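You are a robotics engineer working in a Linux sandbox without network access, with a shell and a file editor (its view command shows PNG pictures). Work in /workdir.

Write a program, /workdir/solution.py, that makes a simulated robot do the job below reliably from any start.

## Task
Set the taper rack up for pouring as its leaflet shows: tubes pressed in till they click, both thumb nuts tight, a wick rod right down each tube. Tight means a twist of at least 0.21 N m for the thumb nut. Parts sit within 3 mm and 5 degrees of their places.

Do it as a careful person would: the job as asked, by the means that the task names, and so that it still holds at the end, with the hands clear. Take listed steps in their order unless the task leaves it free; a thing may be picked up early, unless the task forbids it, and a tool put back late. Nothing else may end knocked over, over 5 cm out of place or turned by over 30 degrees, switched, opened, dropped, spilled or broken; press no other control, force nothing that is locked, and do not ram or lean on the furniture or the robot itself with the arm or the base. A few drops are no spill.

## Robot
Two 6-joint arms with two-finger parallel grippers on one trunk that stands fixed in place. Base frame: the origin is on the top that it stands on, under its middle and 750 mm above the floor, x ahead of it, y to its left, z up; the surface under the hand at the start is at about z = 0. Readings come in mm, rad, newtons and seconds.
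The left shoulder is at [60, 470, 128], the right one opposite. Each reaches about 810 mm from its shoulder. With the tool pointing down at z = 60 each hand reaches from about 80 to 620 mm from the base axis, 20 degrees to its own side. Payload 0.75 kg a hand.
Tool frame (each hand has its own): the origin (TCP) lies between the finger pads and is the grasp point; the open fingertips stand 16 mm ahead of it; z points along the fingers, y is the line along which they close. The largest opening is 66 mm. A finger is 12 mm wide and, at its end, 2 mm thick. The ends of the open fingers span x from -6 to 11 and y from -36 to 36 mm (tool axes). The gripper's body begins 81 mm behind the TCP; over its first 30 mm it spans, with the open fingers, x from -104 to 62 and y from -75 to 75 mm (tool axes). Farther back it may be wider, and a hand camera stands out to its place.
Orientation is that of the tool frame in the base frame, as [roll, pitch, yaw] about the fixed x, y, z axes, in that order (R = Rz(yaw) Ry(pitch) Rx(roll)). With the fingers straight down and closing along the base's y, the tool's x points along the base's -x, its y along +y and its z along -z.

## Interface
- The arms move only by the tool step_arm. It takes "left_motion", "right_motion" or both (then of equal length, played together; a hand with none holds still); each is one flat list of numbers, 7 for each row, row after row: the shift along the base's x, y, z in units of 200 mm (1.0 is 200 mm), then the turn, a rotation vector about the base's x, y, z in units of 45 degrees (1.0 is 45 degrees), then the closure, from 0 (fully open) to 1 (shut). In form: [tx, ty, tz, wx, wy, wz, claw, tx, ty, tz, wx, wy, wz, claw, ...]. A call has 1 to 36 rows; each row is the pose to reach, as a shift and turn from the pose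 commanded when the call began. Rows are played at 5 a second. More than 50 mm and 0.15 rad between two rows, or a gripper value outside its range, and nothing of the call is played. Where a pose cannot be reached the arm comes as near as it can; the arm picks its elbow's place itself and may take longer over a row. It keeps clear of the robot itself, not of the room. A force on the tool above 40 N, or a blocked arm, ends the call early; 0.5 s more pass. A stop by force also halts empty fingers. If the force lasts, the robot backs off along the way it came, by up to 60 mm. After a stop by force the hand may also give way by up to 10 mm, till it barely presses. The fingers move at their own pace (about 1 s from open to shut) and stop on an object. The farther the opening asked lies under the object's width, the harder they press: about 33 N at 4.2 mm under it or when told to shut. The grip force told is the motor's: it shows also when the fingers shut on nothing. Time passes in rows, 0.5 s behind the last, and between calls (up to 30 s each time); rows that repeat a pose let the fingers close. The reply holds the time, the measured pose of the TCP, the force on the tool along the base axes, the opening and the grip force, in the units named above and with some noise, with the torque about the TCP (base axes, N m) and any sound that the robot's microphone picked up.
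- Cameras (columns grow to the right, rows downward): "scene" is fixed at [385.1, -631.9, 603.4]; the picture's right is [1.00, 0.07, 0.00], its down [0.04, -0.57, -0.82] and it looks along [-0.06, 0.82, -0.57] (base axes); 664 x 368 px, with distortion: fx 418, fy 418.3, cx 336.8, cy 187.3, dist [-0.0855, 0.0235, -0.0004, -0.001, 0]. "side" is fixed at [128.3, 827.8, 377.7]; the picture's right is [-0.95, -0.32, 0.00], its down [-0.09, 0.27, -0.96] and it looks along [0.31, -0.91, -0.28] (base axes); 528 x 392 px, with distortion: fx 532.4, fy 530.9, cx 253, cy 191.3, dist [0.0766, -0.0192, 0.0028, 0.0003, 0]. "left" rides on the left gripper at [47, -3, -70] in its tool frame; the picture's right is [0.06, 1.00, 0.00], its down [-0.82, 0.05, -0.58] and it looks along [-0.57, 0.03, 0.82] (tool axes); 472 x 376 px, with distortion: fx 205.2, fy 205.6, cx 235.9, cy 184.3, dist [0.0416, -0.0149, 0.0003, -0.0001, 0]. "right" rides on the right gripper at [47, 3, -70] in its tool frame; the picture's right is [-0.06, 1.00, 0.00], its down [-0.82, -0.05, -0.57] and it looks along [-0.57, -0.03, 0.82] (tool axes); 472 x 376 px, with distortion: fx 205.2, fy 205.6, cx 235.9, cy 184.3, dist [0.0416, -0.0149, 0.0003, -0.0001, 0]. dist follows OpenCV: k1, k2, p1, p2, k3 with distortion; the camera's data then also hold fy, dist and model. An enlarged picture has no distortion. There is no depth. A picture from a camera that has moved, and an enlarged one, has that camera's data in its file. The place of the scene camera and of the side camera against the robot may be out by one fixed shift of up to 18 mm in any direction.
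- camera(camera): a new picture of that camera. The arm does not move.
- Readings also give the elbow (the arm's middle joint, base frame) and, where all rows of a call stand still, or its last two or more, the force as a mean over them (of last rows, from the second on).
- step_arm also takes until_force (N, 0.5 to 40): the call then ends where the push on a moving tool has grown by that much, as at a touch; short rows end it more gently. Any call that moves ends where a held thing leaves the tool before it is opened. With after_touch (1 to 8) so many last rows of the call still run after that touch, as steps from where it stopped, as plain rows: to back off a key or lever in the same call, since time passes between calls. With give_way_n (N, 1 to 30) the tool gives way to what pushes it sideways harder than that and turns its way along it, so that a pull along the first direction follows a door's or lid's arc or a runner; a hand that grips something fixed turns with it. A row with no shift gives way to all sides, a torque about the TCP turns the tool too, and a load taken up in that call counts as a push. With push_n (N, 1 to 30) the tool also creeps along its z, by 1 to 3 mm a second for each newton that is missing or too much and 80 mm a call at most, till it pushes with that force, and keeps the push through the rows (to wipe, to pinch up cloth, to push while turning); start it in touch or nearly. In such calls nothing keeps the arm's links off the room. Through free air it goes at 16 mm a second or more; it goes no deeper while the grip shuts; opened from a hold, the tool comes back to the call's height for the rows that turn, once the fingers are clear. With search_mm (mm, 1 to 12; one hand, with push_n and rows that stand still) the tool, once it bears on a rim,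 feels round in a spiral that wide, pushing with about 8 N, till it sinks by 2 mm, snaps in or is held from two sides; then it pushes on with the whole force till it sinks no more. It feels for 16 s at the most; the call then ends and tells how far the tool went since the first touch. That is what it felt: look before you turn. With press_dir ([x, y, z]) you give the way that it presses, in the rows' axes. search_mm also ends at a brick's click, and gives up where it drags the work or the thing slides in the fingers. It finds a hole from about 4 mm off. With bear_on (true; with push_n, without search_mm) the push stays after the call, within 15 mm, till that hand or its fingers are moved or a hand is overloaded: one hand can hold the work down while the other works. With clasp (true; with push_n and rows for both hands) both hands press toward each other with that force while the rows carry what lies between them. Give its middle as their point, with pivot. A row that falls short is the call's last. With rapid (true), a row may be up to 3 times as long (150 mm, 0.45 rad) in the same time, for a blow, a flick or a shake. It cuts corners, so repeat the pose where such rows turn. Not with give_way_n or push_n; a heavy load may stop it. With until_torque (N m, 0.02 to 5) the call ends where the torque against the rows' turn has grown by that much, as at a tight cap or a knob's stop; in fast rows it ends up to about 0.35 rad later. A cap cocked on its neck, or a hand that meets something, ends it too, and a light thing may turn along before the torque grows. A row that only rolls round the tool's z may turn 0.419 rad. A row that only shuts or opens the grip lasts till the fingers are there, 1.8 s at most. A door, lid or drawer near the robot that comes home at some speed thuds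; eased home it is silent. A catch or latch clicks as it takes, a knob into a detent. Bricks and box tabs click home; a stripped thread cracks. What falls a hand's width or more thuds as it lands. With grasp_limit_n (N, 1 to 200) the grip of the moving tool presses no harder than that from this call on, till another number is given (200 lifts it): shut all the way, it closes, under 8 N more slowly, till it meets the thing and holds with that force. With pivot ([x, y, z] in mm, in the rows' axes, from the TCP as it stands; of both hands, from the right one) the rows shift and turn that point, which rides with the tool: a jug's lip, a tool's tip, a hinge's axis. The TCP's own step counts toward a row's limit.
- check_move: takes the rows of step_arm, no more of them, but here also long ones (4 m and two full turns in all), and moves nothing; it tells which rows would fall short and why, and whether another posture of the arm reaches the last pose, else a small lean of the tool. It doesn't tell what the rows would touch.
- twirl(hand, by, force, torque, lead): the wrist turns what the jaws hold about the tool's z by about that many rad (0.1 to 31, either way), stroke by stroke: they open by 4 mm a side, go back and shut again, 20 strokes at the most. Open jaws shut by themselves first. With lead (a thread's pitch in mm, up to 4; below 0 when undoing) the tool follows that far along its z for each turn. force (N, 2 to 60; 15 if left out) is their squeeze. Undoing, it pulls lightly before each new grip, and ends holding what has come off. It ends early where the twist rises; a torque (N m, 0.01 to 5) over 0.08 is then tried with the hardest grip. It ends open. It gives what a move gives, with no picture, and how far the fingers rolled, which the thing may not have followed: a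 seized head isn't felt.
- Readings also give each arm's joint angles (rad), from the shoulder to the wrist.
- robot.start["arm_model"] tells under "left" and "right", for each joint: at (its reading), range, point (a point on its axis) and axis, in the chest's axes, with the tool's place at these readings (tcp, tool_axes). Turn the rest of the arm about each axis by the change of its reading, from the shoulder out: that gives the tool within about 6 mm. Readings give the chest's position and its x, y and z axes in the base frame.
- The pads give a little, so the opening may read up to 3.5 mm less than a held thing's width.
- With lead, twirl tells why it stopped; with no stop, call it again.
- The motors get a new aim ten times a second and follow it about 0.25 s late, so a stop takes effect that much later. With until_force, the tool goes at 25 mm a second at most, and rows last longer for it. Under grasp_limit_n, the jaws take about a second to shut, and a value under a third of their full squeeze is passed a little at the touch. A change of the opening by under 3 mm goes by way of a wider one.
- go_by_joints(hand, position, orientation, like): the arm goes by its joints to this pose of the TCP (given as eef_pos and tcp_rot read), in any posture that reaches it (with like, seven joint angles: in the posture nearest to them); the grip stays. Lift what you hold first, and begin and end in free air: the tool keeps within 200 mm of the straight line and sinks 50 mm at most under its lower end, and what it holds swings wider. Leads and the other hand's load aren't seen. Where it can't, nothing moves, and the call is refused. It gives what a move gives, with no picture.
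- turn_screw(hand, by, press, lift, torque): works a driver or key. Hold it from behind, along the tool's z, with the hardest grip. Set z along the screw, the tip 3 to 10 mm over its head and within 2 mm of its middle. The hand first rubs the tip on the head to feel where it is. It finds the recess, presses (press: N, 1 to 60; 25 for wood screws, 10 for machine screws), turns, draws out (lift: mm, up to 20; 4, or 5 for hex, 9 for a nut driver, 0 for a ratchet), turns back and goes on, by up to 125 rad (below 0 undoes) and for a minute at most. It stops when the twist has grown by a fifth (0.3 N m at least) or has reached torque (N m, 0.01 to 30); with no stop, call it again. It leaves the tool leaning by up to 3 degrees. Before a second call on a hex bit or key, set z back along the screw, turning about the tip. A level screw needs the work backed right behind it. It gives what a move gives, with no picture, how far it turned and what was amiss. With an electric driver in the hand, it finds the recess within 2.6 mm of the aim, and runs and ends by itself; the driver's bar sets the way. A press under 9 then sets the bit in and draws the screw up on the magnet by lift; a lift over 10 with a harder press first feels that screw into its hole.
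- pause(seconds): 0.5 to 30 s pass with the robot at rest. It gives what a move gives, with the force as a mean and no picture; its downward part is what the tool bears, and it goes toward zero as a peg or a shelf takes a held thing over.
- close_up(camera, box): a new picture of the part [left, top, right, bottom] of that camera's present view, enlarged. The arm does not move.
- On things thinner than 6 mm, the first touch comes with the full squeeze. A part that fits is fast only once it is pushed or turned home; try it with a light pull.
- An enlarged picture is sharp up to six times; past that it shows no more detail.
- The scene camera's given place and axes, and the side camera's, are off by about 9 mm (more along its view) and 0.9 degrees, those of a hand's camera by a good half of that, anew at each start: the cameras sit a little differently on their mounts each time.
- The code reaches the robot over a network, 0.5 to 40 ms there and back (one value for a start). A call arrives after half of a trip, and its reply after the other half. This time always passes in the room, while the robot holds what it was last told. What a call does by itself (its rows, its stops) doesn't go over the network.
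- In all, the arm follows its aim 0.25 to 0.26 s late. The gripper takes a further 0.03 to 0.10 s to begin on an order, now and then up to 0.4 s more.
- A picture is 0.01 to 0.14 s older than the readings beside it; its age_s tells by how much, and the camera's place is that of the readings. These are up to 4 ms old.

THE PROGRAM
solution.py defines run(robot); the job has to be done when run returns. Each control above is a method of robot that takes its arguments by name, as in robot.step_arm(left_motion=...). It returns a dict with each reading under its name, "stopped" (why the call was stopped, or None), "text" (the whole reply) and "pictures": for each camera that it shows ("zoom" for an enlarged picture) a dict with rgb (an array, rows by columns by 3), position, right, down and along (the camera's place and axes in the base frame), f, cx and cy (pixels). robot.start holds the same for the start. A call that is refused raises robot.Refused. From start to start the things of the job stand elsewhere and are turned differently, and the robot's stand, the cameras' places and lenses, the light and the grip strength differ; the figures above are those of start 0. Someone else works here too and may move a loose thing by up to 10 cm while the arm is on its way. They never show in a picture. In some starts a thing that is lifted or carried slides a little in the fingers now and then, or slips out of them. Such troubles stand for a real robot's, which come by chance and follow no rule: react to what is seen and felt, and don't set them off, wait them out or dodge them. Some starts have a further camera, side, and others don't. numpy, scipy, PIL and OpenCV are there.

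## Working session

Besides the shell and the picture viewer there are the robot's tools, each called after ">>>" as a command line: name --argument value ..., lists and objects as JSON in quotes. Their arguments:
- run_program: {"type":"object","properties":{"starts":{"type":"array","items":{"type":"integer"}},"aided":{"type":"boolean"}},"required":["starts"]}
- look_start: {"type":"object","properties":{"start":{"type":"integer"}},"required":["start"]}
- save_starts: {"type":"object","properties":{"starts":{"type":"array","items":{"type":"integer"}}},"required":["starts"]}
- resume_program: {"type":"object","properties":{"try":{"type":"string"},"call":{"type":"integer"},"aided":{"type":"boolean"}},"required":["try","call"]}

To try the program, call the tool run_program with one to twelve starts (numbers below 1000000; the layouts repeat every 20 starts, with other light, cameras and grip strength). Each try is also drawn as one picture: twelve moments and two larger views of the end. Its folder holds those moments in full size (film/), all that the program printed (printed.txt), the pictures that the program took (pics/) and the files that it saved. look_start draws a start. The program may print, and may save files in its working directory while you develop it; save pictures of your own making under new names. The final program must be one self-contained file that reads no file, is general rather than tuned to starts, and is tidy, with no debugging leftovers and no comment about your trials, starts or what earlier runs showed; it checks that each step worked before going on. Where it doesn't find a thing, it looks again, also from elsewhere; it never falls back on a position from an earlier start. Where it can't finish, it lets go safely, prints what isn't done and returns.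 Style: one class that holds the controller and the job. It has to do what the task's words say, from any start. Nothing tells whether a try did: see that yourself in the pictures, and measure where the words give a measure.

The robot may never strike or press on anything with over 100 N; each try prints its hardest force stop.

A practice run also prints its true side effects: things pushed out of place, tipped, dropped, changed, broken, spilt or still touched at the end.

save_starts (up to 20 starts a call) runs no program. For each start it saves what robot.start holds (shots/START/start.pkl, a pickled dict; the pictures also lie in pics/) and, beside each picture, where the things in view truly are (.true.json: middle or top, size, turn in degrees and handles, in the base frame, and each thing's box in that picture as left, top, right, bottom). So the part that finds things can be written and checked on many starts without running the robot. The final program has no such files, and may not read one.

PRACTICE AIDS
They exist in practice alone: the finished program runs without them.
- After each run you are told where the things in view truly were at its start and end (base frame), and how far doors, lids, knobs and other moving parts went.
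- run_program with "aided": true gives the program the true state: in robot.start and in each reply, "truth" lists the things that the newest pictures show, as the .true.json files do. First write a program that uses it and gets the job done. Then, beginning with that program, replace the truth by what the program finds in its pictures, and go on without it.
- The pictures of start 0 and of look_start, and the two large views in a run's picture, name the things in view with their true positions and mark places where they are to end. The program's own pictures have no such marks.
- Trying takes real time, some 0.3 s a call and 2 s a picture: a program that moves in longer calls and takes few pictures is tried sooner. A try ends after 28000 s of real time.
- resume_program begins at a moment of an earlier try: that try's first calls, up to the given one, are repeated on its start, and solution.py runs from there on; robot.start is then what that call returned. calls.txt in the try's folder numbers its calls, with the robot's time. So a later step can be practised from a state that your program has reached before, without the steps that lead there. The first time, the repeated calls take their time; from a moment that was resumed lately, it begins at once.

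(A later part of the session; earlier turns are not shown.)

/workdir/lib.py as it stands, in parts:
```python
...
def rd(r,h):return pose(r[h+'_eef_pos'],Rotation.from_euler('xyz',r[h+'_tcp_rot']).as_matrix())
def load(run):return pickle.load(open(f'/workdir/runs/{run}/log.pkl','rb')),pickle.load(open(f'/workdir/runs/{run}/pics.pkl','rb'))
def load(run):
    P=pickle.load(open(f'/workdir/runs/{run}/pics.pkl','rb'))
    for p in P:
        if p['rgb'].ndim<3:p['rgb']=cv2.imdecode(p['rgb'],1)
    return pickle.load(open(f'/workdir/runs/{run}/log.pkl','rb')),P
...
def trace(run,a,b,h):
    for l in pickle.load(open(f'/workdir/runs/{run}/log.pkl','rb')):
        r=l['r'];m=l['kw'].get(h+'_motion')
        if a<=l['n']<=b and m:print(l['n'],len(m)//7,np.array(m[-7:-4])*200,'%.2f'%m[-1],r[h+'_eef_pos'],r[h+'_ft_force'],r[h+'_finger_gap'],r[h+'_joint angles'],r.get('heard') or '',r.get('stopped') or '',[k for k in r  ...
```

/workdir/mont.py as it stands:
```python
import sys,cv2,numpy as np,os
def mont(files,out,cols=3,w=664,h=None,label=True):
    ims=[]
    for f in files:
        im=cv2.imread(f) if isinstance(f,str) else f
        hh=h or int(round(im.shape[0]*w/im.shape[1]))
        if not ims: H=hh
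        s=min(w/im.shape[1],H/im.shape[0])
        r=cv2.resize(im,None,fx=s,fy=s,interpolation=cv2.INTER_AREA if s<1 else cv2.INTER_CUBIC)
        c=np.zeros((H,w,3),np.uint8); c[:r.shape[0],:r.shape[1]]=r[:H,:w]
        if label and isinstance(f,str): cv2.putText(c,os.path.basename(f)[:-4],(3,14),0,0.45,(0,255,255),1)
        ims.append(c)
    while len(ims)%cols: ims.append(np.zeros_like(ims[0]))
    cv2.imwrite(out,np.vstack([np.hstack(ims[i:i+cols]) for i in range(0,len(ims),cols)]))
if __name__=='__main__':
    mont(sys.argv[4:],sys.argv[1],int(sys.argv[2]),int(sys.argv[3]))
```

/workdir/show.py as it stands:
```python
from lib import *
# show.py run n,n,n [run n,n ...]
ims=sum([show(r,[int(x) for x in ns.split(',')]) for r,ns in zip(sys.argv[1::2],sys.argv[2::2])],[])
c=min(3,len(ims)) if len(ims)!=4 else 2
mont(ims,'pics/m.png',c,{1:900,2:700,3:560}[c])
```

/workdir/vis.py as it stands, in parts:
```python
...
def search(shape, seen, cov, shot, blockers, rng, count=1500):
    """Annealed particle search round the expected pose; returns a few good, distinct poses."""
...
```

```bash
cd /workdir; export OMP_NUM_THREADS=1 OPENBLAS_NUM_THREADS=1; python3 -c "
from lib import *
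trace('040_start124',330,352,'right')
L,P=load('040_start124')
for l in L:
    if 333<=l['n']<=350 and 'right_tcp_rot' in l['r']:print(l['n'],rd(l['r'],'right')[:3,[0,2]].T.ravel())
" | cut -c1-200; python3 show.py 040_start124 331,335,345
```

```text
330 2 [1.12 0.77 3.01] 0.00 [340.9, -92.6, 174.9] [-2.0, -2.5, -2.4] 65.5 [0.925, 0.379, 0.0, 1.223, 0.014, 1.518, -0.007]   []
333 16 [-2.14  4.83  0.99] 0.36 [340.0, -89.5, 177.6] [-2.6, -2.8, -1.4] 41.6 [0.925, 0.398, 0.0, 1.187, 0.028, 1.552, -1.232]   []
334 8 [  -0.11   -2.83 -115.15] 0.36 [340.8, -91.7, 66.8] [1.8, 1.9, 1.9] 41.4 [0.929, 0.454, 0.0, 1.475, 0.01, 1.187, -1.227]   []
337 8 [  2.21   0.09 -11.88] 0.36 [343.3, -93.1, 60.7] [-6.1, -9.2, 12.5] 39.7 [0.92, 0.459, 0.0, 1.489, 0.016, 1.162, -1.23]   []
338 2 [0. 0. 0.] 0.22 [340.9, -96.7, 61.5] [-8.1, -10.8, 5.7] 48.9 [0.92, 0.456, 0.0, 1.489, 0.014, 1.183, -1.237] pop  []
339 6 [ -0.08   0.43 132.3 ] 0.22 [343.4, -91.8, 169.8] [1.0, 0.4, -1.6] 51.8 [0.923, 0.387, 0.0, 1.229, 0.01, 1.503, -1.229] pop  []
340 16 [-2.71  0.84  6.11] 0.00 [340.4, -91.2, 187.5] [-2.8, -3.9, -1.5] 65.9 [0.942, 0.384, 0.0, 1.176, -0.021, 1.562, 0.0]   []
343 13 [ -3.64  -0.95 -17.49] 0.36 [336.9, -89.3, 163.7] [2.0, 3.8, 0.0] 41.5 [1.129, 0.225, 0.0, 1.583, -0.506, 1.127, 1.227]   []
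344 8 [   1.22   -5.47 -112.95] 0.36 [336.7, -95.7, 62.6] [-0.6, 0.0, 0.6] 41.5 [1.114, 0.321, 0.0, 1.801, -0.597, 0.829, 1.421]   []
347 8 [ 3.34  3.22 -8.86] 0.36 [338.5, -93.1, 51.5] [-0.6, -1.3, 1.3] 41.5 [1.11, 0.346, 0.0, 1.805, -0.611, 0.798, 1.435]   []
348 8 [1.54 0.62 2.24] 0.36 [341.6, -92.3, 54.8] [0.1, -0.5, 1.1] 41.5 [1.107, 0.346, 0.0, 1.794, -0.611, 0.803, 1.435]   []
349 8 [-1.24 -0.14 -0.84] 0.36 [339.2, -92.4, 54.4] [-0.3, 0.9, 1.5] 41.5 [1.108, 0.342, 0.0, 1.798, -0.604, 0.801, 1.429]   []
350 7 [  0.63  -0.03 -34.21] 0.36 [340.5, -92.6, 19.7] [0.3, 0.7, 1.4] 41.5 [1.108, 0.412, 0.0, 1.826, -0.672, 0.73, 1.524]   []
351 2 [0. 0. 0.] 1.00 [340.4, -92.7, 19.4] [-1.9, -1.4, 5.2] 27.1 [1.108, 0.412, 0.0, 1.826, -0.672, 0.73, 1.524]   []
352 8 [ 2.06  4.18 61.54] 1.00 [340.8, -92.4, 66.1] [0.7, -0.8, -2.9] 27.1 [1.11, 0.328, 0.0, 1.778, -0.597, 0.838, 1.424]   []
333 [ 0.55 -0.83 -0.03 -0.02  0.02 -1.  ]
334 [ 0.55 -0.84 -0.02  0.01  0.03 -1.  ]
337 [ 0.54 -0.84 -0.02  0.01  0.03 -1.  ]
338 [ 0.55 -0.84 -0.02 -0.    0.02 -1.  ]
339 [ 0.55 -0.84 -0.02  0.    0.03 -1.  ]
340 [-0.59 -0.81 -0.02  0.03  0.   -1.  ]
343 [-0.87 -0.07 -0.5   0.49  0.02 -0.87]
344 [-0.87 -0.05 -0.49  0.49  0.05 -0.87]
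347 [-0.87 -0.05 -0.49  0.49  0.05 -0.87]
348 [-0.87 -0.05 -0.49  0.49  0.06 -0.87]
349 [-0.87 -0.05 -0.49  0.48  0.06 -0.87]
350 [-0.87 -0.04 -0.49  0.49  0.05 -0.87]
```

View /workdir/pics/m.png

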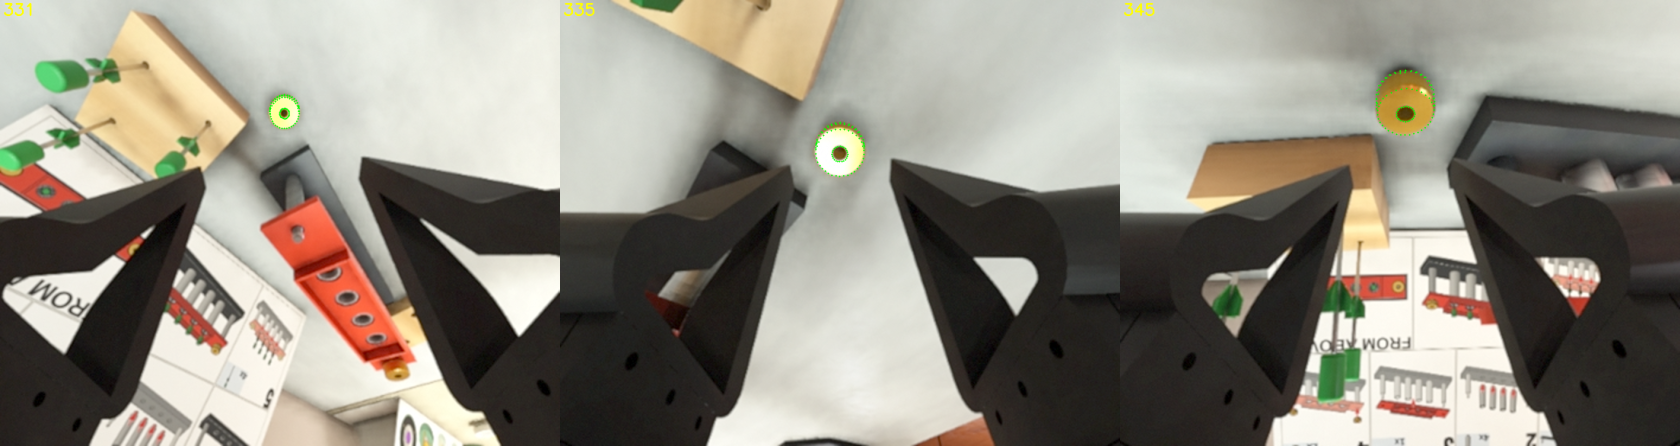

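```bash
cd /workdir; python3 - <<'E'
import glob,re
for f in sorted(glob.glob('runs/0*/out.txt')):
    L=[l.strip() for l in open(f)];o=[]
    for i,l in enumerate(L):
        if 'sink (24, 11)' in l:
            lf=[x for x in L[i+1:i+5] if ' lift ' in x]
            o.append((re.search(r'gap (\S+)',lf[0])[1] if lf else '?')+':'+L[i-1].split('HEARD')[-1][:10].strip()+('/pop' if 'pop' in L[i+1] else ''))
    pops=[l.split()[0] for l in L if 'HEARD' in l and 'pop' in l]
    if o or pops:print(f[5:-8],pops,*o)
E
```

```text
009_start4 ['#185']
011_start16 ['#167']
011_start4 ['#154']
013_start4 ['#212']
014_start16 ['#229']
017_start0 ['#369']
018_start21 ['#525'] 1.2:None 1.2:None 1.2:snap
018_start32 ['#171'] 12.8:snap
020_start8 ['#585']
021_start5 ['#409']
025_start50 ['#200'] 12.5:None 13.3:None 13.3:None 12.5:snap
031_start25 ['#139', '#181', '#185', '#191']
032_start20 ['#569'] 2.0:snap
032_start55 ['#404'] 1.7:snap
033_start101 ['#196']
033_start103 ['#360', '#534', '#571', '#595'] 13.4:None 13.3:None 12.4:None 13.3:#416 t642 13.4:None 13.6:None 12.6:None 13.3:#459 t730 13.3:None 13.3:None 13.3:None 12.5:#510 t833 13.1:None 13.2:pop 12.7:None 13.0:#557 t928 13.0:pop 13.1:snap 13.3:pop 13.2:#605 t1025 12.5:snap 13.3:None 13.3:snap 13.2:#653 t1123
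033_start104 ['#619', '#749'] 2.6:None 1.4:None 1.2:None 2.3:#721 t1187 1.5:None 0.8:None 2.8:pop 2.4:#759 t1263 2.5:None 2.9:None 2.9:snap 2.9:#796 t1337 1.6:None 2.8:None 1.5:None 2.1:#830 t1406 2.8:None 2.1:None 1.1:None 2.4:#864 t1474 1.9:None 1.0:None 1.8:None 2.1:#898 t1542
033_start115 ['#622']
033_start118 ['#206', '#270', '#281', '#335', '#410', '#423', '#433', '#507', '#522', '#532'] 13.2:pop 13.4:pop 13.5:None 13.3:#299 t532 13.3:None 13.5:snap 12.6:pop 13.3:#346 t623 13.0:snap 13.7:None 12.9:snap 12.7:#395 t716 13.8:pop 12.4:pop 13.1:pop 13.6:#442 t808 13.3:snap 13.0:snap 12.8:snap 13.0:#496 t912 12.9:pop 13.3:None/pop 12.9:pop 13.4:#544 t1005
040_start124 ['#338', '#339', '#461', '#488', '#529', '#593', '#614', '#636', '#649', '#689'] 12.8:None 13.0:pop 13.3:snap 13.0:snap/pop 13.0:None 12.6:None 12.6:None 13.0:snap/pop 12.8:None 13.3:None 13.2:None 12.9:None 12.6:None 13.5:pop 12.5:snap 13.0:pop 12.8:snap 12.6:snap/pop 13.1:snap/pop 13.3:None 13.0:None 13.2:None 13.2:snap/pop 13.3:None 13.5:None 13.0:None 13.3:None
040_start127 ['#303', '#352', '#374'] 12.8:None 12.9:pop 12.7:snap 13.1:pop 13.2:snap 12.8:snap
040_start131 ['#573'] 13.4:snap 13.5:snap 12.6:snap 13.5:snap
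```

```bash
cd /workdir; for r in 128 131; do grep -v "  spot\|over stud" runs/040_start$r/out.txt | cut -c1-200 | grep -B7 -A5 "met something"; echo; done; grep -v "  spot" runs/040_start132/out.txt | cut -c1-170 | grep "stroke 0.8\|twist\|Trying\|=====" | head -70
```

```text
#526 t958    step_arm STOP stopped in row 13 (right hand): the torque grew by the amount asked HEARD None
#526 t958    stroke 5.6 roll 119 [] F [3.5 5.3 1.5] M [-0.03 -0.02  0.02] gap 24.0
#528 t962   lift 45 [-0.13 -0.18 -0.02  0.   -1.92 54.47] gap 41.5 grip 0.0 F [-4.7 -6.7 -2.8]
#532 t966 locate right rack True 0.74 [388.99  78.83  86.48] moved [ 0.18 -0.04 -0.06 -0.23  0.3   0.56]
seat nut -115 [-0.1  0.1 -2.2]
#534 t966   true_up [ 0.15  0.14 -1.19]
#536 t970    step_arm STOP stopped in row 3 (right hand): until_force HEARD None
Trying again: the hand met something in its way.
#539 t975 ===== set_nut
#543 t977 locate right rack True 0.75 [389.03  79.19  86.46] moved [ 0.01 -0.03 -0.02  0.45  0.07  0.41]
seat nut -115 [-0.3  0.  -2.1]
#545 t977   true_up [-0.    0.17 -1.1 ]
#552 t992   settle 5 [-0.14 -0.18  0.4 ] stretch 576 tilt 0
--
#554 t996    stroke 1.8 roll 108 [] F [ 0.2  3.4 -0.2] M [ 0.02 -0.08  0.04] gap 22.7
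Trying again: the nut is not between the fingers.
#556 t998 ===== set_nut
#560 t1002 locate right rack True 0.74 [388.93  79.01  86.5 ] moved [-0.02  0.04  0.04 -0.36  0.03 -0.06]
seat nut -115 [ 0.2 -0.1 -2.5]
#562 t1002   true_up [ 0.4  -0.01 -1.46]
#564 t1006    step_arm STOP stopped in row 2 (right hand): until_force HEARD None
Trying again: the hand met something in its way.
#567 t1010 ===== set_nut
#571 t1012 locate right rack True 0.75 [389.1   78.75  86.44] moved [-0.02  0.07 -0.08 -0.56 -0.25  0.01]
seat nut -115 [-0.1  0.1 -2.1]
#573 t1012   true_up [ 0.15  0.19 -1.07]
#581 t1030   settle 6 [0.2  0.43 1.54] stretch 576 tilt 0

#520 t918   true_up [-0.04  0.08 -2.6 ]
#525 t929   settle 3 [ 0.15  0.48 -0.85] stretch 561 tilt 0
#528 t933    stroke 0.8 roll -6 [] F [-1.8  0.9  0. ] M [-0.08 -0.06  0.39] gap 26.3
#530 t936   lift 45 [ 0.35 -0.06 -0.07  1.14 -0.74 44.34] gap 41.6 grip 0.0 F [-3.8  6.5 -2.4]
#534 t940 locate left rack True 0.82 [374.26 135.77  71.41] moved [ 0.15  0.17  0.03 -0.82  0.62 -0.54]
seat nut -115 [ 0.1  0.1 -3.6]
#536 t940   true_up [ 0.01  0.12 -2.59]
Trying again: the hand met something in its way.
#541 t949 ===== set_nut
#545 t951 locate left rack True 0.82 [374.32 136.35  71.38] moved [ 0.04  0.09 -0.03  0.27  0.3  -0.53]
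seat nut -115 [ 0.1  0.  -3.6]
#547 t951   true_up [-0.02  0.05 -2.63]
#551 t960   settle 2 [ 0.3   0.11 -1.6 ] stretch 559 tilt 0

#0 t0 ===== survey
#38 t54 ===== set_tube
Trying again: the tube has left the fingers.
#75 t121 ===== set_tube
#124 t199 ===== set_tube
Trying again: the tube has left the fingers.
#163 t258 ===== set_tube
#213 t343 ===== set_tube
#260 t425 ===== set_tube
#367 t656 ===== set_trough
Trying again: the trough has left the fingers.
#380 t678 ===== set_trough
Trying again: the trough is no longer where it was seen.
#389 t686 ===== set_trough
Trying again: the trough is no longer where it was seen.
#398 t695 ===== set_trough
Trying again: the trough is no longer where it was seen.
#407 t704 ===== set_trough
#444 t760 ===== set_nut
#518 t888    stroke 0.8 roll 2 [] F [-1.4 -1.3 -1.1] M [ 0.03 -0.01  0.05] gap 26.6
#535 t911    stroke 0.8 roll 3 [] F [-1.3 -0.1  0.6] M [-0.02 -0.04  0.08] gap 26.4
#550 t930    stroke 0.8 roll 3 [] F [ 1.7 -2.7 -0.6] M [-0.02  0.12  0.11] gap 26.7
#565 t949    stroke 0.8 roll 3 [] F [-0.3 -1.1  0.2] M [0.14 0.01 0.1 ] gap 26.4
#579 t966    stroke 0.8 roll 3 [] F [ 0.  -1.5 -0.1] M [-0.04  0.09  0.06] gap 26.6
#594 t985    stroke 0.8 roll 3 [] F [-0.7  0.7  0.2] M [-0.07 -0.02  0.03] gap 26.4
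#609 t1004    stroke 0.8 roll 3 [] F [-0.4 -2.   0.6] M [-0.04  0.01  0.05] gap 26.4
#626 t1027    stroke 0.8 roll 3 [] F [-0.2 -1.   0.1] M [0.04 0.05 0.08] gap 26.6
Trying again: the nut does not get tight.
#629 t1032 ===== set_nut
#659 t1073    stroke 0.8 roll 3 [] F [-1.3  0.5 -0.4] M [-0.1  -0.08  0.  ] gap 26.9
#673 t1090    stroke 0.8 roll 3 [] F [-0.4 -0.3 -0.1] M [-0.1   0.05  0.06] gap 26.4
#687 t1107    stroke 0.8 roll 2 [] F [ 0.4 -2.3  0.4] M [-0.07  0.05  0.05] gap 26.9
#703 t1128    stroke 0.8 roll 3 [] F [ 1.  -2.6 -0.3] M [-0.03  0.16  0.05] gap 26.6
#719 t1149    stroke 0.8 roll 3 [] F [-0.9 -0.7 -1.6] M [0.01 0.07 0.05] gap 27.0
#734 t1168    stroke 0.8 roll 3 [] F [-1.1 -1.  -0.3] M [-0.03  0.09  0.04] gap 26.5
#753 t1195    stroke 0.8 roll 3 [] F [-0.1 -2.4  0.2] M [-0.05  0.    0.03] gap 26.6
#767 t1212    stroke 0.8 roll 3 [] F [ 0.1 -1.  -0.4] M [0.   0.05 0.  ] gap 26.7
Trying again: the nut does not get tight.
#770 t1216 ===== set_nut
#799 t1256    stroke 0.8 roll 2 [] F [-0.1 -1.  -0.2] M [-0.08 -0.01  0.06] gap 26.7
#815 t1277    stroke 0.8 roll 2 [] F [-1.3 -0.7 -0.2] M [-0.03 -0.04  0.03] gap 26.7
#830 t1296    stroke 0.8 roll 3 [] F [-0.2 -1.6 -0.4] M [0.05 0.11 0.01] gap 26.8
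#844 t1313    stroke 0.8 roll 3 [] F [ 0.3 -1.4  0.7] M [-0.05  0.02  0.08] gap 26.8
#858 t1330    stroke 0.8 roll 3 [] F [-0.3 -0.9  0.7] M [0.02 0.06 0.01] gap 26.5
#873 t1349    stroke 0.8 roll 3 [] F [-0.1 -0.3  0.1] M [0.01 0.04 0.03] gap 26.8
#890 t1373    stroke 0.8 roll 3 [] F [-0.6 -0.9 -0.3] M [0.05 0.02 0.01] gap 26.7
#905 t1392    stroke 0.8 roll 3 [] F [ 0.2 -0.9 -0.4] M [0.01 0.05 0.03] gap 26.9
Trying again: the nut does not get tight.
#908 t1396 ===== set_nut
#934 t1428    stroke 0.8 roll 3 [] F [-0.2 -1.  -0.1] M [0.   0.07 0.03] gap 27.0
#950 t1449    stroke 0.8 roll 2 [] F [-0.1 -2.  -0.6] M [-0.05  0.    0.03] gap 26.7
#966 t1471    stroke 0.8 roll 3 [] F [ 1.4 -1.   0.2] M [-0.04  0.03  0.07] gap 26.7
#982 t1492    stroke 0.8 roll 3 [] F [-0.2 -0.6 -0.4] M [0.   0.02 0.08] gap 26.7
#996 t1509    stroke 0.8 roll 2 [] F [-0.8 -1.5 -0.3] M [-0.02  0.04  0.02] gap 26.6
#1010 t1526    stroke 0.8 roll 3 [] F [-1.1 -0.8 -0.2] M [0.   0.02 0.07] gap 26.9
#1025 t1545    stroke 0.8 roll 3 [] F [-2.7  0.9  0.4] M [-0.11 -0.05  0.09] gap 26.9
#1040 t1564    stroke 0.8 roll 20 [] F [ 0.5 -0.2 -0.3] M [-0.08 -0.04 -0.05] gap 27.2
twist [0.23] None
#1044 t1567 ===== set_nut
Trying again: the nut has left the fingers.
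#1059 t1589 ===== set_nut
Trying again: the nut is no longer where it was seen.
#1075 t1614 ===== set_nut
Trying again: the nut has left the fingers.
#1094 t1635 ===== set_nut
#1181 t1793    stroke 0.8 roll 90 [] F [-3.4 -6.1  0.7] M [ 0.11 -0.07  0.28] gap 26.5
#1196 t1812    stroke 0.8 roll 90 [] F [-3.2 -4.7  0.2] M [0.09 0.   0.32] gap 26.7
#1213 t1834    stroke 0.8 roll 89 [] F [-0.2 -4.2  0.4] M [ 0.02 -0.04  0.31] gap 26.5
#1228 t1853    stroke 0.8 roll 89 [] F [-3.5 -5.8 -0.2] M [ 0.13 -0.03  0.29] gap 26.7
#1243 t1872    stroke 0.8 roll 90 [] F [-0.5 -0.1  0.8] M [0.04 0.15 0.03] gap 26.3
```

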